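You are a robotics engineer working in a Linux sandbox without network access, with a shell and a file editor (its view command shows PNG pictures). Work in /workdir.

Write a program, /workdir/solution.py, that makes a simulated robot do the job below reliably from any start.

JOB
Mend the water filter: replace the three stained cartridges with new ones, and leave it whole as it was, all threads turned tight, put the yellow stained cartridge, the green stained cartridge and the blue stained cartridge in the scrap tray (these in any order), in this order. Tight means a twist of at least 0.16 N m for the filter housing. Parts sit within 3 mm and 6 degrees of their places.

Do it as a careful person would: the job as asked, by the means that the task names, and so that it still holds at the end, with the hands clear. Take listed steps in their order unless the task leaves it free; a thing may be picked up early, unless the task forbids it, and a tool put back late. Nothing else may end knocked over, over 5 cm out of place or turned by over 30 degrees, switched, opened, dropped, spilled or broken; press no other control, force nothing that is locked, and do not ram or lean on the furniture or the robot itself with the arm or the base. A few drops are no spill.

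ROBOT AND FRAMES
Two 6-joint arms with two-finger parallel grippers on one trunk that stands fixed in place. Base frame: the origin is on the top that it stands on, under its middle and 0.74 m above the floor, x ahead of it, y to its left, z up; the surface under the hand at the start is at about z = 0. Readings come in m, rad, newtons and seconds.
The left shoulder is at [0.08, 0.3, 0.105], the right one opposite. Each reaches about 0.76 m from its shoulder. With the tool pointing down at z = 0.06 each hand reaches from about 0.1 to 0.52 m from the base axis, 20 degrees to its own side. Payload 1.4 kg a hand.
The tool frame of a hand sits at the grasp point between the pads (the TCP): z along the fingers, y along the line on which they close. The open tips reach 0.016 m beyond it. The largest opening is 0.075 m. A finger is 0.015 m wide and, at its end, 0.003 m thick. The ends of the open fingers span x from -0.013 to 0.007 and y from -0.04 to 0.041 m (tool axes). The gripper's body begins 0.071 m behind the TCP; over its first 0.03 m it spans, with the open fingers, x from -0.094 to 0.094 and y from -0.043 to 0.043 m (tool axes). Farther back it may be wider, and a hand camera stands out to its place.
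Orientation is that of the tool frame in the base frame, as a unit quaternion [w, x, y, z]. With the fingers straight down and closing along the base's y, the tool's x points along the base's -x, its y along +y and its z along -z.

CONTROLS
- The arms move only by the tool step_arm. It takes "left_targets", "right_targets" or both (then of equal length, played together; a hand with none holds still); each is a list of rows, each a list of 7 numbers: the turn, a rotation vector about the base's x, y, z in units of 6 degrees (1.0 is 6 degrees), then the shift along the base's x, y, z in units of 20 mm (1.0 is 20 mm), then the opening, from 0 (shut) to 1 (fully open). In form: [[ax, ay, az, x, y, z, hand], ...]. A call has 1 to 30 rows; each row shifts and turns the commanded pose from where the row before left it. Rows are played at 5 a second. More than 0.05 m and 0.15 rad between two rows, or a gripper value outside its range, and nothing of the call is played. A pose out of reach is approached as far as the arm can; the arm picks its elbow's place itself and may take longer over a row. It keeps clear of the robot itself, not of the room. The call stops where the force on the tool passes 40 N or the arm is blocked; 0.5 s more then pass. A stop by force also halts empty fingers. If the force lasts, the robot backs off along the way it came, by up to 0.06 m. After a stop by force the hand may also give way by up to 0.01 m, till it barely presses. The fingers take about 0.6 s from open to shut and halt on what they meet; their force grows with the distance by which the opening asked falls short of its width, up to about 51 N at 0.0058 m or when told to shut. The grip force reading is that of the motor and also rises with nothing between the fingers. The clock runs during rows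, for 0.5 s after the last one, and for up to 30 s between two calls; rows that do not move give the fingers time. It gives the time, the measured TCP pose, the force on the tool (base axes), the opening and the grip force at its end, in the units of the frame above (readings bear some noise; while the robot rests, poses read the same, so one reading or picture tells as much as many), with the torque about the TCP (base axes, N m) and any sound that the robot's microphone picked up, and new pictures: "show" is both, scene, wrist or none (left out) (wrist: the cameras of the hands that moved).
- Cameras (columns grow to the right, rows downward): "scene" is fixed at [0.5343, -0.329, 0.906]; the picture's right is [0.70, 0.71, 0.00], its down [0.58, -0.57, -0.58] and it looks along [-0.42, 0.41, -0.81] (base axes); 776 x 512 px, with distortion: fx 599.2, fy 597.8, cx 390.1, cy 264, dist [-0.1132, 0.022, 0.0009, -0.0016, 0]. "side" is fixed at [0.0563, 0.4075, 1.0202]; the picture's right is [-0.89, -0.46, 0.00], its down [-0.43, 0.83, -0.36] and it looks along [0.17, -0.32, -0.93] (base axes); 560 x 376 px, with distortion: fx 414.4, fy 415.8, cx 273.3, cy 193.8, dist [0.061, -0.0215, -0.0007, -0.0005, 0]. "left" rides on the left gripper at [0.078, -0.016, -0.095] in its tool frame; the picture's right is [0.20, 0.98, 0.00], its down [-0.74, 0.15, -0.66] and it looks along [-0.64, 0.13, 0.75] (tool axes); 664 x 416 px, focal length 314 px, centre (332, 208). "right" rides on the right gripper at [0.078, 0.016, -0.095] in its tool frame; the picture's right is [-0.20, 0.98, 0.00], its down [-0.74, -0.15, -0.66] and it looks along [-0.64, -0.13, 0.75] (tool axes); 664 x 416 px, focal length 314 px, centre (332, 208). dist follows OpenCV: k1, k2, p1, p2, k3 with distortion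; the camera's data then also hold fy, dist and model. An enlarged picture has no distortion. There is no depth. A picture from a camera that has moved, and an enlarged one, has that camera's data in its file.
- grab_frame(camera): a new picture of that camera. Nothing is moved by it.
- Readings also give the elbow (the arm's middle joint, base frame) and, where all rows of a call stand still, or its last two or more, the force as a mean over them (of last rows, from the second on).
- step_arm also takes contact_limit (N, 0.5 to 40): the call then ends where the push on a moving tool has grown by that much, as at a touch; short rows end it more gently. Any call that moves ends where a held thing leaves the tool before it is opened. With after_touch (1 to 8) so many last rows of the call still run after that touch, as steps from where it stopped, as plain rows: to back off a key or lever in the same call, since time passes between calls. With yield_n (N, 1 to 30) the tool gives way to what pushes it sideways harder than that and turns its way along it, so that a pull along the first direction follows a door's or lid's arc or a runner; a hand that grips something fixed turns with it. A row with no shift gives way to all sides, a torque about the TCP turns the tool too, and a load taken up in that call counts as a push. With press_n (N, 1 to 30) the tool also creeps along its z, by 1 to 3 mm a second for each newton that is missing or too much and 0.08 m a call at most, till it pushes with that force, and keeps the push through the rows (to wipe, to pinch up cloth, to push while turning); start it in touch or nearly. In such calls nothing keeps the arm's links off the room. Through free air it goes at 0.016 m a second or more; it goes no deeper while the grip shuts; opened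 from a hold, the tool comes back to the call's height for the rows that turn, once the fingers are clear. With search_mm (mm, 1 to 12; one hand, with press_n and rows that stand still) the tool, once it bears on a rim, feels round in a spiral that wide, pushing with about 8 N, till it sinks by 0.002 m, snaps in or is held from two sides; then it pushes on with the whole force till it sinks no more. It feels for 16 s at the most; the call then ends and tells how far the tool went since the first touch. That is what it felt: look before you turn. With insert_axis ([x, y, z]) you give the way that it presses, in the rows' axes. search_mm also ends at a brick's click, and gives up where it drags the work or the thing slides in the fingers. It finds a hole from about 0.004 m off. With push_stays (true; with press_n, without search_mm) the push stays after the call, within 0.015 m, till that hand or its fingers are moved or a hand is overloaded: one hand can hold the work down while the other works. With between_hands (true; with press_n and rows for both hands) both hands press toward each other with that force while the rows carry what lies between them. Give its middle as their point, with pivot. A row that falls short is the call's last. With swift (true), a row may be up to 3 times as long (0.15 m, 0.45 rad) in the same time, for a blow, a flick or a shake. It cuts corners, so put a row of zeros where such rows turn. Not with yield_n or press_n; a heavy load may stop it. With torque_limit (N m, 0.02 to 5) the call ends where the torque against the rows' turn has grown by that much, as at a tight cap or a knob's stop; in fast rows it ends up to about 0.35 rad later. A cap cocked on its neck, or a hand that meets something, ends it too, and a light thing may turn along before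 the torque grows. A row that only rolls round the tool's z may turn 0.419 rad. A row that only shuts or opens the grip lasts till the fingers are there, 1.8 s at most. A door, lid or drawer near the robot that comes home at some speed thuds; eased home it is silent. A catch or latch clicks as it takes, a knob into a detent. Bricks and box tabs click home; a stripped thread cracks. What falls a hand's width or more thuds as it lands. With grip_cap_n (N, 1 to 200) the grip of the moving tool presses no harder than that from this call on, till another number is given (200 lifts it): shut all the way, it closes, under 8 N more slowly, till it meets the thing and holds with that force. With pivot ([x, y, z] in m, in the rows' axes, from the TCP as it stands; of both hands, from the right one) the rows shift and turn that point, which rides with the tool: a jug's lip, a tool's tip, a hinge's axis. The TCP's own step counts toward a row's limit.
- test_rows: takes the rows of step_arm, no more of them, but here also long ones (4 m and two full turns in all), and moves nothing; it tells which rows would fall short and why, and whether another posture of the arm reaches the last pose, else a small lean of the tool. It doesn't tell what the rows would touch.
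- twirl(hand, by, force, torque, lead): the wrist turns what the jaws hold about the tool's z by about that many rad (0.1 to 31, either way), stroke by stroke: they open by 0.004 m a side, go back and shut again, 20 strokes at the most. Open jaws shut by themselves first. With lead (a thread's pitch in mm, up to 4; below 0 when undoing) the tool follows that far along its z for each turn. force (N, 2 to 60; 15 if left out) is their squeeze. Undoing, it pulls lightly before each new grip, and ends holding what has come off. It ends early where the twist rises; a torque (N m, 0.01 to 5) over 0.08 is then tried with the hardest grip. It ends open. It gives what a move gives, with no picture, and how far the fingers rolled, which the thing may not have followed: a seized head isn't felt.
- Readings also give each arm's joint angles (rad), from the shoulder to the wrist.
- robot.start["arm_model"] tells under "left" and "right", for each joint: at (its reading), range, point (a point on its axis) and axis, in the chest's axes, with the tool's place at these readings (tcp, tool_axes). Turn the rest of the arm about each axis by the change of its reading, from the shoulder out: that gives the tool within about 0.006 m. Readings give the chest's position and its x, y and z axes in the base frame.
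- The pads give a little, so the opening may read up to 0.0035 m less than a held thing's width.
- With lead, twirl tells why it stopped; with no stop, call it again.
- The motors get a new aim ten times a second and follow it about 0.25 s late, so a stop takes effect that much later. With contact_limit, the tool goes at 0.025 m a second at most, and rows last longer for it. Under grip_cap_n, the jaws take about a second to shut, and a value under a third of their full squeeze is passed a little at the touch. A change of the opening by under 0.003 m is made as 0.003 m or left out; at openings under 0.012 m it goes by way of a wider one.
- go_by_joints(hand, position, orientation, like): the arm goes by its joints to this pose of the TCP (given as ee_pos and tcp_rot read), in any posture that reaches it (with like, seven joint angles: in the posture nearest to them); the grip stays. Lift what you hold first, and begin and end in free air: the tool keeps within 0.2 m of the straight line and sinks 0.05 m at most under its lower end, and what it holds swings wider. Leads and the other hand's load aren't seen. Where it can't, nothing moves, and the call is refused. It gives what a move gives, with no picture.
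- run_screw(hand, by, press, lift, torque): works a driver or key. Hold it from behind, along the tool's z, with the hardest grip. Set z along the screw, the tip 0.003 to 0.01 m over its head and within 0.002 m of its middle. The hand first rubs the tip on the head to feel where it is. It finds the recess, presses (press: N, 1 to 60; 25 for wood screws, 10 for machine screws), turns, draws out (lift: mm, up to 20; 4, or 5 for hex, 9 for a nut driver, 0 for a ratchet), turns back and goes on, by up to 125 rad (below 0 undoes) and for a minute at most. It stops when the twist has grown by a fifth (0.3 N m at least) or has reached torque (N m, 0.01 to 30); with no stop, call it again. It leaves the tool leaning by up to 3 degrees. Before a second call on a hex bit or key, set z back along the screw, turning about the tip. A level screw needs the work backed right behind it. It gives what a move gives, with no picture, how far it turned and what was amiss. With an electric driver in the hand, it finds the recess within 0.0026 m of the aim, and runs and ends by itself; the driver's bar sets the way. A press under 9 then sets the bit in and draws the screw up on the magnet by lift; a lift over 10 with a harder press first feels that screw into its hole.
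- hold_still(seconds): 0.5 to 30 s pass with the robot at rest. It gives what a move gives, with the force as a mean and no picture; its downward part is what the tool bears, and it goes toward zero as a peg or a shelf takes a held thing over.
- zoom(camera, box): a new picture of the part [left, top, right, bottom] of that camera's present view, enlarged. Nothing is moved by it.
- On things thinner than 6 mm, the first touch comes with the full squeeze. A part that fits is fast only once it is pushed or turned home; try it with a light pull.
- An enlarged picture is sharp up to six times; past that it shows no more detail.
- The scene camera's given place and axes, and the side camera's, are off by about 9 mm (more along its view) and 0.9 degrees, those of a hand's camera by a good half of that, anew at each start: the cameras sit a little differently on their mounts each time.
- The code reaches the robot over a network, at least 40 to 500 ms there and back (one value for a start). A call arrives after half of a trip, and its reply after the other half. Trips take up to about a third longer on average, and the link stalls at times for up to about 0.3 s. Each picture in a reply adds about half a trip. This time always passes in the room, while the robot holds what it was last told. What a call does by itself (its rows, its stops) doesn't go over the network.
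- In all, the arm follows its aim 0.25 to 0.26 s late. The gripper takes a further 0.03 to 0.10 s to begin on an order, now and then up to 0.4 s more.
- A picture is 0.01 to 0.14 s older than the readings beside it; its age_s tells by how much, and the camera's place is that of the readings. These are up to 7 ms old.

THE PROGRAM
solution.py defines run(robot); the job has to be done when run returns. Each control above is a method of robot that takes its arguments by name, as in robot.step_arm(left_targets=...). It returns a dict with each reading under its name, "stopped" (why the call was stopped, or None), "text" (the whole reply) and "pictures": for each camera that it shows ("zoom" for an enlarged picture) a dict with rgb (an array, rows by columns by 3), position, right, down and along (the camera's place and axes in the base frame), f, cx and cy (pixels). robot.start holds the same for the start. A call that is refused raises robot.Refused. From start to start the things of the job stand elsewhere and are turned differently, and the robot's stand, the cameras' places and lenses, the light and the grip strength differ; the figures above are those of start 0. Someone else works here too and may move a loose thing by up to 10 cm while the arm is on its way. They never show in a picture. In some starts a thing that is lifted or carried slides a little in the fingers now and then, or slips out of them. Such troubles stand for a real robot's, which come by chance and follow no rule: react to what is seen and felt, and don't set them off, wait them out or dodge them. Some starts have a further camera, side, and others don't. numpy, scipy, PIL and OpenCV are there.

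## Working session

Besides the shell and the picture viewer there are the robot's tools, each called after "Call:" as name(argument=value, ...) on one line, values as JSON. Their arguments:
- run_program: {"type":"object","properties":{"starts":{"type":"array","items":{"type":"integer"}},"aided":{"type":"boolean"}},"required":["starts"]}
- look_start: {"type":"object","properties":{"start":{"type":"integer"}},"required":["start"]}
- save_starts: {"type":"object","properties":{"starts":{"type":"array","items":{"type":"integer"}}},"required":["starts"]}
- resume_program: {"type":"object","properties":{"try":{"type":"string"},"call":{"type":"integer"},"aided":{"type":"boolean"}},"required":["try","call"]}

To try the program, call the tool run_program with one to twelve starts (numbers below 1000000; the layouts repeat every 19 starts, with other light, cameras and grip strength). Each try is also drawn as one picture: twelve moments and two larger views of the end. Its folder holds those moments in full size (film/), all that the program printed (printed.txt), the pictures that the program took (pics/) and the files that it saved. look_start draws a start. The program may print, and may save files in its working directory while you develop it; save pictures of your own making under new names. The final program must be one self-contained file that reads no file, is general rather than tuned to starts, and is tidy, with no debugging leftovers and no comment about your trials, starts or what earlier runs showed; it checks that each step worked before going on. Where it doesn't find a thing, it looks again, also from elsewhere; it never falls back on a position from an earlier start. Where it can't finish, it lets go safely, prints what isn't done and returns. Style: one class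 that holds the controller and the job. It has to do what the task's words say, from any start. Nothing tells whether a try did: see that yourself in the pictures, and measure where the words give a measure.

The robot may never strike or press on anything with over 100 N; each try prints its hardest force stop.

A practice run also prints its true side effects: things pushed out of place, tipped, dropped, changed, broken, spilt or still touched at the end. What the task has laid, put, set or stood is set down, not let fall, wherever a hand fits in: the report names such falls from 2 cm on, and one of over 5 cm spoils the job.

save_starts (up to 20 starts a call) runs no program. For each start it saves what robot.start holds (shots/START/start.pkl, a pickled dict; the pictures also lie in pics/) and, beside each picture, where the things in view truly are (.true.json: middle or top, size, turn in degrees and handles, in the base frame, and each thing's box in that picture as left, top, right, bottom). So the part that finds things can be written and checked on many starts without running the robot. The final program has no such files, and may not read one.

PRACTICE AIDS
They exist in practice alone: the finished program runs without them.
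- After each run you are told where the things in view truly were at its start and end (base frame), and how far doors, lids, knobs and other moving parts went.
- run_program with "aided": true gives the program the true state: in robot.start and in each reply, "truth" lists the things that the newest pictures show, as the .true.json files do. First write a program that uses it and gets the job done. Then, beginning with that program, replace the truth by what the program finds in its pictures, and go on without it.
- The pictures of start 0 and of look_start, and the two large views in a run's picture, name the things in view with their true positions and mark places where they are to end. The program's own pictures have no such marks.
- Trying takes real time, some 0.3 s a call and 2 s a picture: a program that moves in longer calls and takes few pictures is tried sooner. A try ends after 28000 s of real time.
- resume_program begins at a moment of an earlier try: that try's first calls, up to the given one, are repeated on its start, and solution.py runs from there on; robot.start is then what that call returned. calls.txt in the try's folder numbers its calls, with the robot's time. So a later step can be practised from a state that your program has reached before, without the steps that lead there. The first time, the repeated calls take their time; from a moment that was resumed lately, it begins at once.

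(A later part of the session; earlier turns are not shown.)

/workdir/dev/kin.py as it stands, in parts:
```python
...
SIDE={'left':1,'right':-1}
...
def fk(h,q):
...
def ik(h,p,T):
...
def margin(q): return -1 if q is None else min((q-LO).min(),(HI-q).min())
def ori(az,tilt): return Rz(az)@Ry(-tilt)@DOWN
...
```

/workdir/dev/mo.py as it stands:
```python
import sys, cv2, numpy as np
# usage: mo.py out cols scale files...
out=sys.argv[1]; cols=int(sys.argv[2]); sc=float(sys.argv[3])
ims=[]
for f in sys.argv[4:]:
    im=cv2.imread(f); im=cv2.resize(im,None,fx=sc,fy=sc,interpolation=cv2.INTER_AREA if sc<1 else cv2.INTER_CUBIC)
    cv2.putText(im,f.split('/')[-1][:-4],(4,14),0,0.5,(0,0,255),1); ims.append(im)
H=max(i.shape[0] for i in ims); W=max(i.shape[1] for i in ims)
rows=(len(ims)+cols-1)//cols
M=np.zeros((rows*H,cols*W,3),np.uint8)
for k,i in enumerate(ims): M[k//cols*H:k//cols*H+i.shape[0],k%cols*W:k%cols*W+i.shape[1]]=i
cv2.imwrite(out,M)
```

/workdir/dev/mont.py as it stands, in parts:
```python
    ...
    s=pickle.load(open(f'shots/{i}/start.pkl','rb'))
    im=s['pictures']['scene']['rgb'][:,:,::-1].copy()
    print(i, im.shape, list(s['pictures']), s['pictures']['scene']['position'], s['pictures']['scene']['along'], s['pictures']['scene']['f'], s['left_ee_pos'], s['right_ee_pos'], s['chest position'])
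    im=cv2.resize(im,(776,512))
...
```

```bash
cd /workdir; cat > dev/lib.py <<'E'
import numpy as np, pickle, sys
sys.path.insert(0,'/workdir/dev')
from kin import *
def quatR(q): return Rot.from_quat([q[1],q[2],q[3],q[0]]).as_matrix()
def rv(R): return Rot.from_matrix(R).as_rotvec()
def ex(w): return Rot.from_rotvec(w).as_matrix()
D=np.radians
class Dev:
    def __init__(s,robot):
        s.r=robot; s.last=robot.start; s.log=[]; s.grip={h:min(1,s.last[h+'_finger_gap']/.075) for h in SIDE}
        s.cmd={h:s.pose(h) for h in SIDE}; s.truth=robot.start.get('truth'); s.n=0
    def pose(s,h): return np.array(s.last[h+'_ee_pos']),quatR(s.last[h+'_tcp_rot'])
    def q(s,h): return np.delete(s.last[h+'_joint angles'],2)
    def call(s,name,tag='',**k):
        r=getattr(s.r,name)(**k); s.n+=1
        if 'left_ee_pos' in r: s.last=r
        if r.get('truth'): s.truth=r['truth']
        s.log.append(dict(name=name,tag=tag,n=s.n,args=k,reply=r,state=s.last,cmd={h:(s.cmd[h][0].copy(),s.cmd[h][1].copy()) for h in SIDE}))
        return r
    def save(s): pickle.dump(s.log,open('log.pkl','wb'))
    def rows(s,h,poses,speed=.03,rs=.12,grip=None):
        rows=[]; p0,R0=s.cmd[h]
        if grip is not None: s.grip[h]=grip
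        for p,R in poses:
            p=np.array(p,float); w=rv(R@R0.T); d=p-p0
            n=max(1,int(np.ceil(max(np.linalg.norm(d)/speed,np.linalg.norm(w)/rs))))
            rows+=[[*(w/n/D(6)),*(d/n/.02),s.grip[h]]]*n; p0,R0=p,R
        s.cmd[h]=(p0,R0)
        return [[float(x) for x in r] for r in rows]
    def path(s,h,poses,speed=.03,rs=.12,grip=None,rest=1,tag='',quiet=False,**k):
        rows=s.rows(h,poses,speed,rs,grip)+[[0,0,0,0,0,0,s.grip[h]]]*rest
        show=k.pop('show',None)
        for i in range(0,len(rows),30):
            kk=dict(k)
            if show and i+30>=len(rows): kk['show']=show
            r=s.call('step_arm',tag,**{h+'_targets':rows[i:i+30]},**kk)
            if r['stopped']: break
        if not quiet: s.rep(h,tag)
        return r
    def move(s,h,p,R=None,**k): return s.path(h,[(p,s.cmd[h][1] if R is None else R)],**k)
    def rep(s,h,tag=''):
        r=s.last; p,R=s.pose(h)
        extra=[l for l in r['text'].split('\n') if not l.startswith(('t:','left_','right_','chest','left joints allow','right joints allow'))]
        print(f"{s.n:3d} {tag} {h[0]} t={r['t']:.1f} p={p} e={np.round((p-s.cmd[h][0])*1e3,1)} er={np.round(np.degrees(rv(R@s.cmd[h][1].T)),1)} F={r[h+'_contact_force']} M={r[h+'_moment']} gap={r[h+'_finger_gap']} gf={r[h+'_finger_force']} {r['stopped'] or ''} {extra or ''}")
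    def jpath(s,h,p,R,n=None):
        q0=ik(h,*s.cmd[h]); q1=ik(h,np.array(p),R); assert margin(q1)>0,(p,q1)
        n=n or int(np.abs(q1-q0).max()/.07)+1
        return [fk(h,q0+(q1-q0)*t)[:2] for t in np.linspace(0,1,n+1)[1:]]
    def zoom_at(s,cam,P,half):
        c=s.r.start['pictures'][cam]; d=np.array(P)-c['position']; x,y=d@c['right']/(d@c['along']),d@c['down']/(d@c['along'])
        k=1+c['dist'][0]*(x*x+y*y)+c['dist'][1]*(x*x+y*y)**2
        u,v=c['cx']+c['f']*x*k,c['cy']+c['f']*y*k; a=half*c['f']/(d@c['along']); H,W=c['rgb'].shape[:2]
        return s.call('zoom',camera=cam,box=[int(max(0,u-a*1.5)),int(max(0,v-a)),int(min(W,u+a*1.5)),int(min(H,v+a))])
E
cat > solution.py <<'E'
import sys; sys.path.insert(0,'/workdir/dev')
from lib import *
def run(robot):
    d=Dev(robot)
    h='right'
    d.move(h,d.cmd[h][0],tag='still')
    d.zoom_at('scene',d.pose(h)[0]+[0,0,.07],.11)
    d.path(h,d.jpath(h,[.42,-.33,.25],ori(0,D(45))),tag='up',rest=2)
    d.zoom_at('scene',d.pose(h)[0]+[-.05,0,.04],.12)
    d.path(h,d.jpath(h,[.42,-.40,.25],ori(D(-50),D(60))),tag='up',rest=2)
    d.zoom_at('scene',d.pose(h)[0]+[-.05,0.03,.04],.12)
    d.path(h,d.jpath(h,[.40,-.30,.25],ori(D(0),D(90))),tag='up',rest=2,show='wrist')
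    d.zoom_at('scene',d.pose(h)[0]+[-.08,0.0,.0],.12)
    d.zoom_at('side',d.pose(h)[0]+[-.08,0.0,.0],.12)
    d.path(h,d.jpath(h,[.36,-.03,.24],ori(D(30),D(40))),tag='up',rest=2,show='wrist')
    p=d.cmd[h][0].copy()
    for ax in range(3):
        for s in [1]*6+[-1]*8:
            p[ax]+=s*.001
            d.move(h,p,tag=f'step{ax}{s:+d}',rest=1)
    for g in (.8,.6,.4,.2,0):
        d.move(h,p,grip=g,rest=3,tag='grip',show='wrist')
    d.save()
E
```

```text
(no output)
```

Call:
run_program(starts=[6], aided=true)

```text
start 6: the program ran to its end; ended at 69 s after 57 calls; force stops 0; side effects: none; picture: runs/003_start6/film.png
truly, at the start (base frame, m): filter cartridge middle [0.252, -0.287, 0.048], turned 8.0 degrees; filter cartridge middle [0.236, 0.038, 0.048], turned -170.0 degrees; filter cartridge middle [0.234, -0.103, 0.048], turned -11.0 degrees; filter housing middle [0.395, 0.187, 0.093], turned -90.0 degrees; filter housing middle [0.395, 0.092, 0.093], turned -90.0 degrees; filter housing middle [0.395, -0.003, 0.093], turned -90.0 degrees; stained cartridge middle [0.395, 0.187, 0.082], turned -90.0 degrees; stained cartridge middle [0.395, 0.092, 0.082], turned -90.0 degrees; stained cartridge middle [0.395, -0.003, 0.082], turned -90.0 degrees; filter scrap top [0.345, 0.365, 0.004], turned -90.0 degrees; scrap tray middle [0.345, 0.365, 0.02], turned -90.0 degrees; leaflet middle [0.588, 0.302, 0.133], turned -89.0 degrees; filter base middle [0.395, 0.065, 0.085], turned -90.0 degrees; limiter ring middle [0.255, -0.485, 0.005], turned -90.0 degrees; swivel spout middle [0.395, -0.563, 0.052], turned 0.0 degrees; spout rest middle [0.395, -0.563, 0.023], turned 0.0 degrees
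truly, at the end (base frame, m): filter cartridge middle [0.252, -0.287, 0.048], turned 8.0 degrees; filter cartridge middle [0.236, 0.038, 0.048], turned -170.0 degrees; filter cartridge middle [0.234, -0.103, 0.048], turned -11.0 degrees; filter housing middle [0.395, 0.187, 0.093], turned -90.0 degrees; filter housing middle [0.395, 0.092, 0.093], turned -90.0 degrees; filter housing middle [0.395, -0.003, 0.093], turned -90.0 degrees; stained cartridge middle [0.395, 0.187, 0.082], turned -90.0 degrees; stained cartridge middle [0.395, 0.092, 0.082], turned -90.0 degrees; stained cartridge middle [0.395, -0.003, 0.082], turned -90.0 degrees; filter scrap top [0.345, 0.365, 0.004], turned -90.0 degrees; scrap tray middle [0.345, 0.365, 0.02], turned -90.0 degrees; leaflet middle [0.588, 0.302, 0.133], turned -89.0 degrees; filter base middle [0.395, 0.065, 0.085], turned -90.0 degrees
02] gap=0.0749 gf=0.0  
 41 step2+1 r t=49.0 p=[ 0.3609 -0.0256  0.2421] e=[ 2.9  6.4 -0.9] er=[ 0.7 -0.4  0.4] F=[-0.4, 0.6, -1.4] M=[0.11, -0.08, 0.03] gap=0.0749 gf=0.0  
 42 step2+1 r t=50.0 p=[ 0.3601 -0.0269  0.2413] e=[ 2.1  5.1 -2.7] er=[ 0.5 -0.2  0.5] F=[-1.3, -1.0, -2.3] M=[0.07, -0.06, 0.05] gap=0.0749 gf=0.1  
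 43 step2+1 r t=51.0 p=[ 0.3593 -0.0274  0.2408] e=[ 1.3  4.6 -4.2] er=[0.3 0.  0.5] F=[-1.6, -1.8, -2.5] M=[0.09, -0.04, 0.04] gap=0.0749 gf=0.0  
 44 step2+1 r t=52.0 p=[ 0.3591 -0.0279  0.2406] e=[ 1.1  4.1 -5.4] er=[0.1 0.1 0.4] F=[-1.7, -1.8, -2.9] M=[0.1, -0.03, 0.03] gap=0.0749 gf=0.1  
 45 step2-1 r t=53.1 p=[ 0.3588 -0.0275  0.2408] e=[ 0.8  4.5 -4.2] er=[0.2 0.2 0.5] F=[-0.8, -1.2, -2.2] M=[0.06, -0.06, 0.04] gap=0.0749 gf=0.0  
 46 step2-1 r t=54.1 p=[ 0.3584 -0.0272  0.2411] e=[ 0.4  4.8 -2.9] er=[0.2 0.2 0.6] F=[-1.7, -1.1, -2.1] M=[0.06, -0.03, 0.02] gap=0.0749 gf=0.0  
 47 step2-1 r t=55.1 p=[ 0.3589 -0.0277  0.2412] e=[ 0.9  4.3 -1.8] er=[0.2 0.2 0.5] F=[0.4, 0.2, -2.0] M=[0.05, -0.03, 0.01] gap=0.0749 gf=0.0  
 48 step2-1 r t=56.1 p=[ 0.3589 -0.0277  0.2412] e=[ 0.9  4.3 -0.8] er=[0.2 0.2 0.5] F=[-0.3, 0.2, -0.7] M=[0.04, 0.0, -0.04] gap=0.0749 gf=0.1  
 49 step2-1 r t=57.2 p=[ 0.3586 -0.0274  0.2413] e=[0.6 4.6 0.3] er=[0.3 0.  0.5] F=[0.2, -0.2, -0.3] M=[0.07, 0.01, 0.03] gap=0.0749 gf=0.0  
 50 step2-1 r t=58.2 p=[ 0.3588 -0.0277  0.2413] e=[0.8 4.3 1.3] er=[0.3 0.  0.5] F=[1.8, 1.3, 1.0] M=[0.04, 0.03, 0.01] gap=0.0749 gf=0.0  
 51 step2-1 r t=59.2 p=[ 0.3584 -0.0283  0.2392] e=[0.4 3.7 0.2] er=[-0.   0.4  0.4] F=[1.7, 2.4, 2.6] M=[0.01, 0.04, 0.03] gap=0.0749 gf=0.0  
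 52 step2-1 r t=60.2 p=[ 0.3575 -0.0288  0.2369] e=[-0.5  3.2 -1.1] er=[-0.4  0.6  0.4] F=[3.0, 3.1, 2.6] M=[-0.02, 0.05, 0.06] gap=0.0749 gf=0.2  
 53 grip r t=61.9 p=[ 0.3573 -0.0293  0.2362] e=[-0.7  2.7 -1.8] er=[-0.4  0.7  0.4] F=[1.8, 2.4, 3.0] M=[-0.05, 0.05, 0.02] gap=0.06 gf=0.0  
 54 grip r t=63.6 p=[ 0.3572 -0.0293  0.236 ] e=[-0.8  2.7 -2. ] er=[-0.4  0.6  0.5] F=[1.7, 1.5, 1.1] M=[-0.01, 0.07, 0.04] gap=0.0451 gf=0.0  
 55 grip r t=65.3 p=[ 0.3571 -0.0293  0.236 ] e=[-0.9  2.7 -2. ] er=[-0.4  0.6  0.5] F=[1.0, 1.5, 2.3] M=[0.02, 0.04, 0.03] gap=0.03 gf=0.0  
 56 grip r t=66.8 p=[ 0.3571 -0.0293  0.236 ] e=[-0.9  2.7 -2. ] er=[-0.4  0.6  0.5] F=[1.0, 0.8, 0.4] M=[0.03, 0.04, 0.05] gap=0.0149 gf=0.1  
 57 grip r t=68.5 p=[ 0.3571 -0.0293  0.236 ] e=[-0.9  2.7 -2. ] er=[-0.4  0.6  0.5] F=[0.0, 0.5, 1.4] M=[0.01, 0.06, 0.03] gap=0.0 gf=46.5
```

```bash
cd /workdir; head -42 runs/003_start6/printed.txt | cut -c1-200; ls runs/003_start6/pics; python3 dev/mo.py dev/v.png 2 1 $(ls runs/003_start6/pics/*zoom.png | head -4)
```

```text
  1 still r t=1.1 p=[ 0.4008 -0.2921  0.1219] e=[0.1 0.4 0. ] er=[0. 0. 0.] F=[-0.5, 0.5, -0.1] M=[0.02, 0.01, 0.01] gap=0.0749 gf=0.1  
  3 up r t=4.1 p=[ 0.4197 -0.3293  0.248 ] e=[-0.3  0.7 -2. ] er=[-0.2  1.7 -0.6] F=[3.6, 0.5, 3.6] M=[0.01, 0.14, -0.1] gap=0.0749 gf=0.1  
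  5 up r t=7.7 p=[ 0.4203 -0.4004  0.2431] e=[ 0.3 -0.4 -6.9] er=[0.4 2.5 0.6] F=[3.8, -0.6, 1.1] M=[0.03, 0.13, 0.05] gap=0.0749 gf=0.0  
  7 up r t=11.7 p=[ 0.4012 -0.3026  0.2479] e=[ 1.2 -2.6 -2.1] er=[ 0.6  1.5 -1.4] F=[2.2, -0.5, 1.3] M=[0.06, 0.09, -0.07] gap=0.0749 gf=0.1  
 10 up r t=17.1 p=[ 0.3634 -0.0294  0.242 ] e=[3.4 0.6 2. ] er=[ 1.  -0.8  0.7] F=[-2.9, -3.9, -4.6] M=[0.06, -0.05, 0.09] gap=0.0749 gf=0.1  
 11 step0+1 r t=18.2 p=[ 0.3629 -0.0298  0.242 ] e=[1.9 0.2 2. ] er=[ 1.  -0.7  0.8] F=[-2.7, -3.8, -4.2] M=[0.11, -0.07, 0.07] gap=0.0749 gf=0.1  
 12 step0+1 r t=19.2 p=[ 0.3634 -0.029   0.241 ] e=[1.4 1.  1. ] er=[ 0.8 -0.6  0.7] F=[-2.7, -4.1, -5.1] M=[0.05, -0.05, 0.08] gap=0.0749 gf=0.0  
 13 step0+1 r t=20.2 p=[ 0.3634 -0.0289  0.2411] e=[0.4 1.1 1.1] er=[ 0.9 -0.7  0.7] F=[-3.4, -4.0, -4.6] M=[0.07, -0.06, 0.06] gap=0.0749 gf=0.1  
 14 step0+1 r t=21.2 p=[ 0.3635 -0.029   0.2417] e=[-0.5  1.   1.7] er=[ 1.  -0.7  0.8] F=[-2.6, -3.5, -3.7] M=[0.08, -0.06, 0.1] gap=0.0749 gf=0.0  
 15 step0+1 r t=22.3 p=[ 0.3649 -0.0282  0.2425] e=[-0.1  1.8  2.5] er=[ 0.9 -0.8  0.6] F=[-3.0, -4.2, -4.4] M=[0.07, -0.05, 0.06] gap=0.0749 gf=0.0  
 16 step0+1 r t=23.3 p=[ 0.3653 -0.0282  0.242 ] e=[-0.7  1.8  2. ] er=[ 0.9 -0.6  0.6] F=[-2.5, -3.0, -4.5] M=[0.11, -0.04, 0.0] gap=0.0749 gf=0.1  
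 17 step0-1 r t=24.3 p=[ 0.3651 -0.028   0.2421] e=[0.1 2.  2.1] er=[ 0.9 -0.6  0.6] F=[-2.6, -3.7, -2.9] M=[0.08, -0.02, 0.09] gap=0.0749 gf=0.1  
 18 step0-1 r t=25.3 p=[ 0.3651 -0.028   0.2423] e=[1.1 2.  2.3] er=[ 0.9 -0.6  0.6] F=[-1.9, -2.1, -3.5] M=[0.08, -0.06, 0.05] gap=0.0749 gf=0.1  
 19 step0-1 r t=26.4 p=[ 0.3649 -0.0277  0.2427] e=[1.9 2.3 2.7] er=[ 1.  -0.7  0.8] F=[-1.6, -2.0, -2.7] M=[0.04, -0.04, 0.08] gap=0.0749 gf=0.1  
 20 step0-1 r t=27.4 p=[ 0.3649 -0.0276  0.2428] e=[2.9 2.4 2.8] er=[ 1.  -0.7  0.8] F=[-0.1, -2.1, -2.4] M=[0.09, -0.04, 0.09] gap=0.0749 gf=0.1  
 21 step0-1 r t=28.4 p=[ 0.3646 -0.0275  0.2429] e=[3.6 2.5 2.9] er=[ 0.9 -0.7  0.7] F=[-1.1, -2.6, -2.7] M=[0.06, -0.09, 0.09] gap=0.0749 gf=0.1  
 22 step0-1 r t=29.4 p=[ 0.3645 -0.0275  0.243 ] e=[4.5 2.5 3. ] er=[ 0.9 -0.6  0.6] F=[0.7, -0.6, 1.3] M=[0.04, -0.05, 0.04] gap=0.0749 gf=0.1  
 23 step0-1 r t=30.5 p=[ 0.3644 -0.0275  0.2431] e=[5.4 2.5 3.1] er=[ 0.9 -0.6  0.6] F=[2.2, -0.1, 1.8] M=[0.04, -0.06, 0.05] gap=0.0749 gf=0.0  
 24 step0-1 r t=31.5 p=[ 0.3636 -0.0267  0.243 ] e=[5.6 3.3 3. ] er=[ 0.9 -0.6  0.6] F=[2.3, 0.2, 1.9] M=[0.04, -0.01, 0.06] gap=0.0749 gf=0.1  
 25 step1+1 r t=32.5 p=[ 0.3628 -0.0257  0.2426] e=[4.8 3.3 2.6] er=[ 0.9 -0.6  0.6] F=[1.4, -1.1, -0.2] M=[0.09, -0.06, 0.04] gap=0.0749 gf=0.0  
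 26 step1+1 r t=33.5 p=[ 0.3627 -0.0256  0.2425] e=[4.7 2.4 2.5] er=[ 0.9 -0.6  0.6] F=[0.9, 0.2, 1.0] M=[0.09, -0.04, 0.05] gap=0.0749 gf=0.1  
 27 step1+1 r t=34.6 p=[ 0.3625 -0.0253  0.2424] e=[4.5 1.7 2.4] er=[ 1.  -0.6  0.6] F=[0.9, -0.8, -1.3] M=[0.06, -0.04, 0.08] gap=0.0749 gf=0.1  
 28 step1+1 r t=35.6 p=[ 0.3619 -0.0248  0.2426] e=[3.9 1.2 2.6] er=[ 1.  -0.6  0.6] F=[0.3, -2.0, -0.9] M=[0.08, -0.01, 0.05] gap=0.0749 gf=0.0  
 29 step1+1 r t=36.6 p=[ 0.3612 -0.0239  0.2426] e=[3.2 1.1 2.6] er=[ 1.  -0.6  0.6] F=[-0.2, -2.6, -1.5] M=[0.11, -0.04, 0.05] gap=0.0749 gf=0.1  
 30 step1+1 r t=37.6 p=[ 0.3606 -0.023   0.2424] e=[2.6 1.  2.4] er=[ 1.  -0.6  0.6] F=[-0.3, -3.3, -2.4] M=[0.09, -0.05, 0.08] gap=0.0749 gf=0.0  
 31 step1-1 r t=38.7 p=[ 0.3606 -0.0231  0.2425] e=[2.6 1.9 2.5] er=[ 1.  -0.6  0.7] F=[-0.6, -2.5, -1.8] M=[0.09, -0.07, 0.1] gap=0.0749 gf=0.1  
 32 step1-1 r t=39.7 p=[ 0.3606 -0.0231  0.2426] e=[2.6 2.9 2.6] er=[ 1.  -0.7  0.8] F=[-0.7, -0.8, -0.9] M=[0.06, -0.03, 0.04] gap=0.0749 gf=0.1  
 33 step1-1 r t=40.7 p=[ 0.3606 -0.0231  0.2426] e=[2.6 3.9 2.6] er=[ 1.  -0.7  0.8] F=[-0.1, -1.4, -0.5] M=[0.08, -0.03, 0.1] gap=0.0749 gf=0.1  
 34 step1-1 r t=41.8 p=[ 0.3605 -0.0231  0.2427] e=[2.5 4.9 2.7] er=[ 1.  -0.7  0.8] F=[-0.3, -0.3, -0.4] M=[0.1, -0.03, 0.04] gap=0.0749 gf=0.0  
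 35 step1-1 r t=42.8 p=[ 0.3607 -0.0233  0.2426] e=[2.7 5.7 2.6] er=[ 1.  -0.6  0.6] F=[-0.2, -0.9, -0.3] M=[0.1, -0.06, 0.03] gap=0.0749 gf=0.0  
 36 step1-1 r t=43.8 p=[ 0.3607 -0.0237  0.2427] e=[2.7 6.3 2.7] er=[ 0.9 -0.6  0.6] F=[0.2, 0.6, -0.3] M=[0.07, -0.04, 0.06] gap=0.0749 gf=0.1  
 37 step1-1 r t=44.9 p=[ 0.3617 -0.0244  0.2427] e=[3.7 6.6 2.7] er=[ 0.9 -0.6  0.5] F=[1.5, 1.6, 0.8] M=[0.05, -0.06, 0.01] gap=0.0749 gf=0.1  
 38 step1-1 r t=45.9 p=[ 0.362  -0.0249  0.2428] e=[4.  7.1 2.8] er=[ 0.9 -0.7  0.4] F=[0.7, 1.2, 1.3] M=[0.06, -0.07, 0.03] gap=0.0749 gf=0.1  
 39 step2+1 r t=46.9 p=[ 0.3619 -0.025   0.2427] e=[3.9 7.  1.7] er=[ 0.9 -0.7  0.4] F=[1.5, 0.7, 1.7] M=[0.05, -0.05, 0.02] gap=0.0749 gf=0.1  
 40 step2+1 r t=47.9 p=[ 0.3617 -0.0251  0.2426] e=[3.7 6.9 0.6] er=[ 0.9 -0.6  0.5] F=[1.3, 1.2, 0.9] M=[0.1, -0.05, 0.02] gap=0.0749 gf=0.0  
 41 step2+1 r t=49.0 p=[ 0.3609 -0.0256  0.2421] e=[ 2.9  6.4 -0.9] er=[ 0.7 -0.4  0.4] F=[-0.4, 0.6, -1.4] M=[0.11, -0.08, 0.03] gap=0.0749 gf=0.0  
 42 step2+1 r t=50.0 p=[ 0.3601 -0.0269  0.2413] e=[ 2.1  5.1 -2.7] er=[ 0.5 -0.2  0.5] F=[-1.3, -1.0, -2.3] M=[0.07, -0.06, 0.05] gap=0.0749 gf=0.1  
 43 step2+1 r t=51.0 p=[ 0.3593 -0.0274  0.2408] e=[ 1.3  4.6 -4.2] er=[0.3 0.  0.5] F=[-1.6, -1.8, -2.5] M=[0.09, -0.04, 0.04] gap=0.0749 gf=0.0  
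 44 step2+1 r t=52.0 p=[ 0.3591 -0.0279  0.2406] e=[ 1.1  4.1 -5.4] er=[0.1 0.1 0.4] F=[-1.7, -1.8, -2.9] M=[0.1, -0.03, 0.03] gap=0.0749 gf=0.1  
 45 step2-1 r t=53.1 p=[ 0.3588 -0.0275  0.2408] e=[ 0.8  4.5 -4.2] er=[0.2 0.2 0.5] F=[-0.8, -1.2, -2.2] M=[0.06, -0.06, 0.04] gap=0.0749 gf=0.0  
 46 step2-1 r t=54.1 p=[ 0.3584 -0.0272  0.2411] e=[ 0.4  4.8 -2.9] er=[0.2 0.2 0.6] F=[-1.7, -1.1, -2.1] M=[0.06, -0.03, 0.02] gap=0.0749 gf=0.0  
 47 step2-1 r t=55.1 p=[ 0.3589 -0.0277  0.2412] e=[ 0.9  4.3 -1.8] er=[0.2 0.2 0.5] F=[0.4, 0.2, -2.0] M=[0.05, -0.03, 0.01] gap=0.0749 gf=0.0  
000_left.json
000_left.png
000_right.json
000_right.png
000_scene.json
000_scene.png
000_side.json
000_side.png
002_zoom.json
002_zoom.png
004_zoom.json
004_zoom.png
007_zoom.json
007_zoom.png
008_right.json
008_right.png
009_zoom.json
009_zoom.png
010_zoom.json
010_zoom.png
011_right.json
011_right.png
063_right.json
063_right.png
064_right.json
064_right.png
066_right.json
066_right.png
067_right.json
067_right.png
068_right.json
068_right.png
```

View /workdir/dev/v.png

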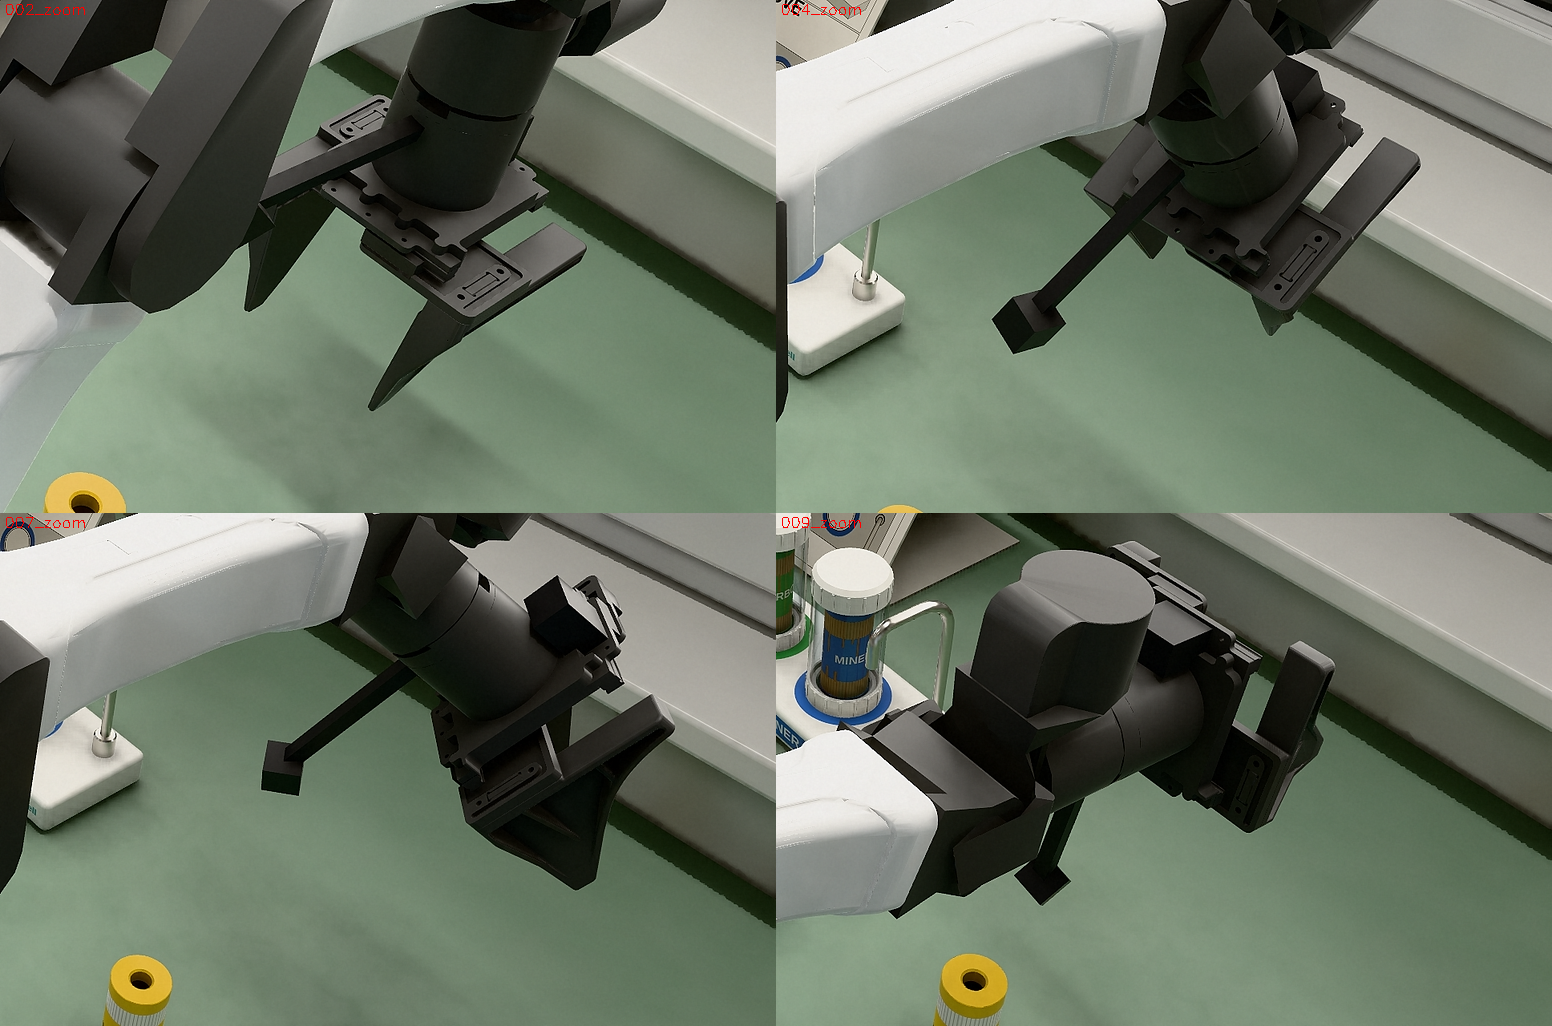

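```bash
cd /workdir; P=runs/003_start6/pics; python3 dev/mo.py dev/v.png 2 1 $P/011_right.png $P/064_right.png $P/067_right.png $P/068_right.png; cat > dev/a1.py <<'E'
from lib import *
L=pickle.load(open(sys.argv[1]+'/log.pkl','rb')); h=sys.argv[2]
for e in L:
    if e['name']!='step_arm': continue
    r=e['reply']; q=np.delete(r[h+'_joint angles'],2); qc=ik(h,*e['cmd'][h]); qm=ik(h,np.array(r[h+'_ee_pos']),quatR(r[h+'_tcp_rot']))
    print(e['n'],e['tag'],np.round(qc*1e3),np.round((q-qc)*1e3,1),np.round((qm-q)*1e3,1))
E
cd dev; python3 a1.py ../runs/003_start6 right
```

```text
1 still [   9.  447. 1289. 1409. 1549.   15.] [ 2.7  2.  -0.9  0.6  1.3  0.8] [-1.7 -1.6  0.3 -0.4 -1.3  0.3]
3 up [-109. -132. 1601.  890. 1494.  -77.] [  8.2  23.8 -28.2  33.3  17.4   9.4] [ 1.3 -1.8  1.2 -0.3  1.8 -0.1]
5 up [ -23. -154. 1749.  694. 2279.  517.] [ -6.8  24.8 -18.7  31.7 -14.8  -7. ] [-0.1  0.3  0.   1.3 -2.  -1.3]
7 up [   0. -711. 2566. -284. 1571.   -0.] [  5.   11.1 -19.8  30.9  28.2   9. ] [ 0.3  0.7 -0.   2.7  1.   1.3]
10 up [ 779.  108. 1356.  995. 1734.  197.] [ -8.6 -10.   15.6 -30.1 -16.6 -15.1] [-1.5  0.5 -1.9  1.7 -0.   0.6]
11 step0+1 [ 776.  111. 1353.  995. 1732.  195.] [ -6.5 -12.8  16.6 -25.1 -15.3 -13.4] [-1.9 -0.3 -0.1 -0.7 -1.8 -1.1]
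12 step0+1 [ 774.  114. 1350.  995. 1731.  194.] [ -4.4 -10.6  16.7 -25.2 -14.  -11.8] [-0.8  0.2 -0.6  0.7 -0.2  0.2]
13 step0+1 [ 772.  116. 1347.  995. 1730.  192.] [ -2.3 -13.3  19.7 -25.2 -12.7 -10.1] [-0.1 -1.7  2.3 -2.7  1.1 -0.3]
14 step0+1 [ 770.  119. 1344.  995. 1728.  190.] [ -0.2 -16.1  20.8 -25.3 -11.4  -8.5] [-1.5 -1.8  2.3 -1.5 -1.5 -0.7]
15 step0+1 [ 768.  122. 1341.  995. 1727.  189.] [ -0.1 -11.9  12.9 -21.3 -10.   -6.9] [ 0.8 -2.4  3.4 -3.   1.9  0.3]
16 step0+1 [ 766.  125. 1338.  995. 1726.  187.] [  1.9 -12.7  16.1 -21.4  -8.7  -5.2] [-0.5 -1.6  1.2 -1.2  0.3  0.3]
17 step0-1 [ 768.  122. 1341.  995. 1727.  189.] [ -0.1  -9.9  12.9 -21.3 -10.   -6.9] [ 0.3 -1.5  0.6 -0.7  0.8  0.9]
18 step0-1 [ 770.  119. 1344.  995. 1728.  190.] [ -2.2  -7.1   8.8 -21.3 -11.4  -8.5] [ 0.3 -1.2  0.4  0.2  0.8  0.9]
19 step0-1 [ 772.  116. 1347.  995. 1730.  192.] [ -2.3  -4.3   5.7 -21.2 -12.7 -10.1] [-1.6 -1.8  0.  -0.3 -1.6 -0.8]
20 step0-1 [ 774.  114. 1350.  995. 1731.  194.] [ -4.4  -1.6   2.7 -21.2 -14.  -11.8] [-1.4 -1.4 -0.9  0.2 -1.4 -0.7]
21 step0-1 [ 776.  111. 1353.  995. 1732.  195.] [ -6.5   1.2  -2.4 -19.1 -15.3 -12.4] [ 0.3 -0.2 -1.4  1.3  1.4 -0.3]
22 step0-1 [ 779.  108. 1356.  995. 1734.  197.] [ -7.6   4.   -5.4 -19.1 -14.6 -12.1] [-0.3 -0.4 -1.5  1.5  0.3 -0.3]
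23 step0-1 [ 781.  105. 1359.  995. 1735.  199.] [ -9.7   6.7  -8.4 -19.1 -16.  -13.7] [-0.1 -0.6 -1.7  2.   0.5 -0.1]
24 step0-1 [ 783.  103. 1362.  995. 1736.  200.] [ -9.8   9.4 -11.4 -18.1 -15.3 -12.4] [ 1.3 -0.6 -1.3  1.   0.7 -0.5]
25 step1+1 [ 785.  105. 1359.  996. 1738.  202.] [ -7.9   6.5  -8.2 -18.8 -14.7 -12.1] [ 1.1 -0.6  0.2 -0.1  1.1  0.5]
26 step1+1 [ 787.  108. 1356.  996. 1739.  204.] [ -9.1   3.7  -4.9 -19.5 -15.  -13.8] [ 0.5 -0.7  0.8 -0.5  0.4  0.8]
27 step1+1 [ 789.  111. 1353.  997. 1740.  205.] [-11.2   0.8  -1.6 -20.2 -16.3 -13.4] [ 0.7 -1.5  2.4 -2.2 -1.2 -0.5]
28 step1+1 [ 791.  114. 1349.  998. 1742.  207.] [ -9.3  -2.1   1.8 -21.9 -17.7 -13.1] [-1.  -1.4  1.4  0.   0.3 -0.8]
29 step1+1 [ 793.  117. 1346.  999. 1743.  209.] [ -8.4  -5.1   5.1 -22.6 -15.  -13.8] [-0.6 -0.7  0.6  0.6 -1.5  0.9]
30 step1+1 [ 796.  120. 1343.  999. 1744.  210.] [ -8.5  -8.    8.5 -22.3 -16.3 -13.4] [ 0.5 -0.1  0.6 -0.7  0.5  1.3]
31 step1-1 [ 793.  117. 1346.  999. 1743.  209.] [ -6.4  -5.1   5.1 -21.6 -15.  -11.8] [ 0.2 -0.1  0.2 -0.2 -0.4 -0.7]
32 step1-1 [ 791.  114. 1349.  998. 1742.  207.] [ -4.3  -2.1   1.8 -20.9 -11.7 -10.1] [ 0.3 -0.7  0.7 -0.9 -2.4 -1.3]
33 step1-1 [ 789.  111. 1353.  997. 1740.  205.] [ -2.2   0.8  -1.6 -20.2 -10.3  -8.4] [ 0.3 -0.7  0.7 -0.9 -2.4 -1.3]
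34 step1-1 [ 787.  108. 1356.  996. 1739.  204.] [ -0.1   3.7  -4.9 -19.5  -9.   -6.8] [ 0.5 -0.8  0.4 -0.5 -2.3 -1.1]
35 step1-1 [ 785.  105. 1359.  996. 1738.  202.] [  2.1   6.5  -8.2 -18.8  -7.7  -5.1] [-0.3 -0.4  0.1 -0.  -2.   0.7]
36 step1-1 [ 783.  103. 1362.  995. 1736.  200.] [  4.2   9.4 -11.4 -18.1  -6.3  -3.4] [-0.2 -0.4 -0.6  1.6 -0.3  0.2]
37 step1-1 [ 781.  100. 1366.  994. 1735.  199.] [  3.3  12.3 -14.7 -17.5  -7.   -1.7] [-0.7  0.2 -1.1  1.   0.2 -0.7]
38 step1-1 [ 779.   97. 1369.  994. 1734.  197.] [  3.5  15.1 -17.9 -16.8  -5.6  -2. ] [ 0.6  0.5 -2.2  2.4  2.1  2. ]
39 step2+1 [ 779.   98. 1363.  998. 1734.  197.] [  3.5  13.7 -12.1 -21.2  -5.6  -2. ] [ 0.6 -0.2 -0.9  1.9  2.1  2. ]
40 step2+1 [ 779.  100. 1357. 1003. 1734.  197.] [  3.5  12.3  -6.2 -23.6  -5.6  -2. ] [-0.2 -2.   1.8 -1.9 -0.8  0.1]
41 step2+1 [ 779.  101. 1351. 1007. 1734.  197.] [  3.5  10.8  -0.4 -24.   -5.6  -2. ] [ 1.2 -0.4 -0.7  1.   1.9  1.7]
42 step2+1 [ 779.  103. 1345. 1011. 1734.  197.] [  3.5   9.3   5.5 -21.4  -5.6  -2. ] [-0.1 -2.4  2.3 -2.2  0.4 -0.1]
43 step2+1 [ 779.  104. 1340. 1016. 1734.  197.] [  3.5   7.8  11.5 -20.8  -5.6  -2. ] [ 0.1 -0.8 -0.4 -0.1 -0.3  0.8]
44 step2+1 [ 779.  106. 1334. 1020. 1734.  197.] [  3.5   6.2  15.4 -22.3  -5.6  -2. ] [ 0.3 -1.4  2.5 -1.8  1.6  1. ]
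45 step2-1 [ 779.  104. 1340. 1016. 1734.  197.] [  5.5   7.8   9.5 -17.8  -3.6  -0. ] [-1.6 -0.1 -0.4  0.7 -2.9  0.1]
46 step2-1 [ 779.  103. 1345. 1011. 1734.  197.] [  5.5   9.3   3.5 -13.4  -3.6  -0. ] [-0.2  0.2 -2.1  2.3 -2.7 -0.7]
47 step2-1 [ 779.  101. 1351. 1007. 1734.  197.] [ 3.5 10.8 -2.4 -9.  -3.6 -2. ] [-0.3  0.2 -2.4  2.3 -3.3  1.6]
48 step2-1 [ 779.  100. 1357. 1003. 1734.  197.] [ 3.5 12.3 -8.2 -4.6 -3.6 -2. ] [-0.3  0.2 -2.4  2.3 -3.3  1.6]
49 step2-1 [ 779.   98. 1363.  998. 1734.  197.] [  5.5  13.7 -14.1  -0.2  -3.6  -0. ] [-0.5 -2.   0.8 -0.9 -1.4 -0.1]
50 step2-1 [ 779.   97. 1369.  994. 1734.  197.] [  5.5  13.1 -19.9   4.2  -3.6  -0. ] [-1.5 -0.3  1.2 -1.1 -2.  -0.9]
51 step2-1 [ 779.   95. 1375.  989. 1734.  197.] [  3.5  14.5 -20.7   8.5  -3.6  -0. ] [ 0.3  2.1 -1.7  2.5 -1.2  0.5]
52 step2-1 [ 779.   94. 1380.  985. 1734.  197.] [  5.5  15.9 -19.4  12.9  -3.6  -0. ] [-0.1  1.  -0.6  1.5  0.8  0.4]
53 grip [ 779.   94. 1380.  985. 1734.  197.] [  5.5  15.9 -15.4  12.9  -3.6  -0. ] [-1.2 -0.3 -1.   0.8 -0.7 -0.1]
54 grip [ 779.   94. 1380.  985. 1734.  197.] [  5.5  15.9 -15.4  12.9  -3.6  -0. ] [-1.1 -0.7  0.3  0.1 -1.3 -1.8]
55 grip [ 779.   94. 1380.  985. 1734.  197.] [  5.5  15.9 -15.4  12.9  -3.6  -0. ] [-0.9 -1.   0.6  0.1 -1.2 -1.6]
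56 grip [ 779.   94. 1380.  985. 1734.  197.] [  5.5  15.9 -15.4  12.9  -3.6  -0. ] [-0.9 -1.   0.6  0.1 -1.2 -1.6]
57 grip [ 779.   94. 1380.  985. 1734.  197.] [  5.5  15.9 -15.4  12.9  -3.6  -0. ] [-0.9 -1.   0.6  0.1 -1.2 -1.6]
```

View /workdir/dev/v.png

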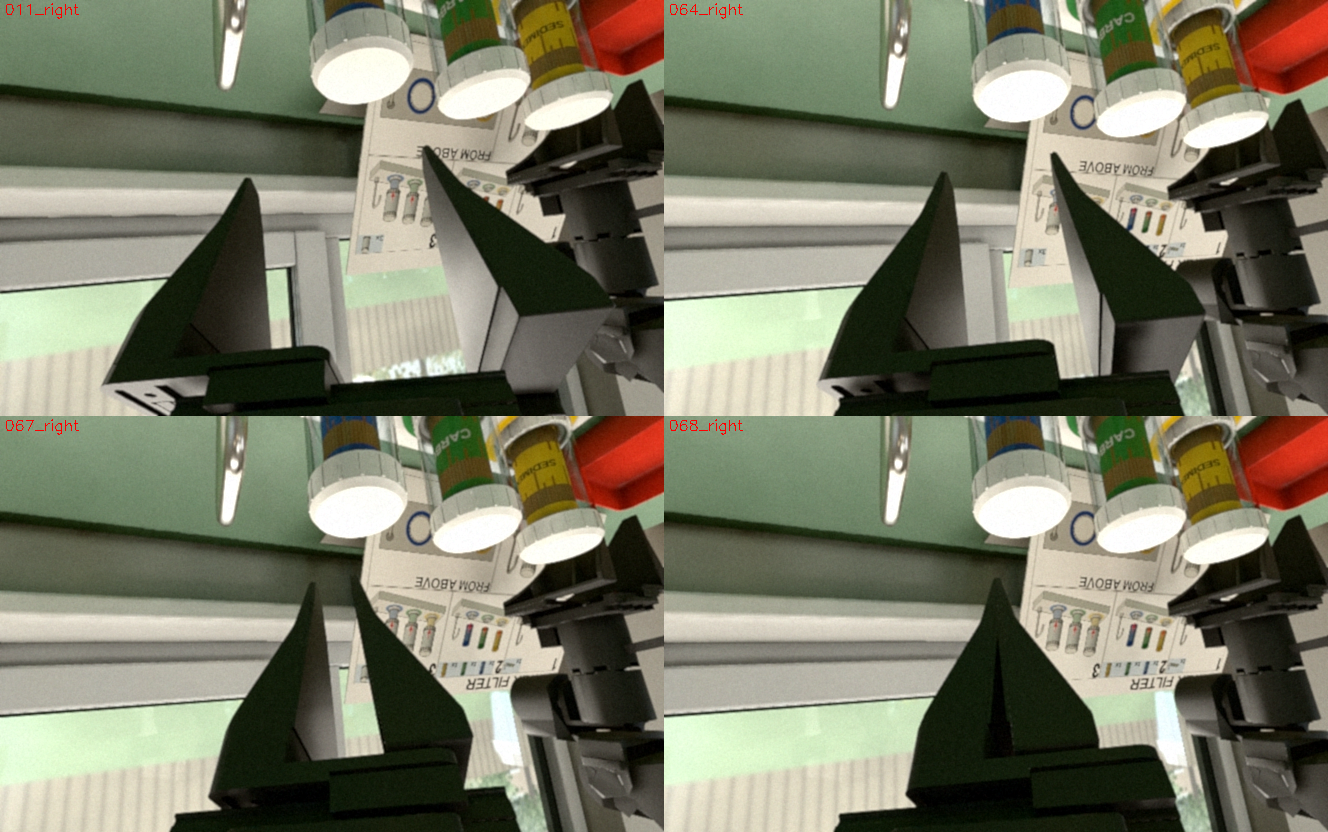

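```bash
cd /workdir
cat > solution.py <<'E'
import sys; sys.path.insert(0,'/workdir/dev')
from lib import *
def run(robot):
    d=Dev(robot)
    H=sorted([np.array(t['centre']) for t in d.truth if t['name']=='filter housing'],key=lambda c:c[1])
    rng=np.random.default_rng(1)
    for h in ('left','right'):
        s=SIDE[h]
        p0,R0=d.cmd[h]
        d.move(h,p0+[-.05,0,.03],tag='up')
        home=(np.array([.27,s*.33,.22]),ori(0,D(25)))
        d.path(h,d.jpath(h,*home),tag='home',show='wrist')
        for g in (0.,.5,1.):
            d.move(h,d.cmd[h][0],grip=g,rest=3,show='wrist',tag='grip')
        d.path(h,d.jpath(h,np.array([.30,s*.2,.24]),ori(D(-s*20),D(35))),tag='via')
        n=0
        while n<14:
            c=H[rng.integers(0,3)]
            az=np.arctan2(c[1]-s*.3,c[0]-.06)*.5+D(rng.uniform(-50,50)); tilt=D(rng.uniform(10,35))
            back=rng.uniform(0.0,.13)
            p=np.array([c[0]-back*np.cos(az),c[1]-back*np.sin(az),rng.uniform(.195,.21)])
            if abs(az)>D(60) or margin(ik(h,p,ori(az,tilt)))<.05: continue
            n+=1
            d.path(h,d.jpath(h,p,ori(az,tilt)),tag='view',rest=2,show='wrist')
        d.path(h,d.jpath(h,*home),tag='home')
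    for c in H: d.zoom_at('scene',c,.085)
    d.save()
E
```

```text
(no output)
```

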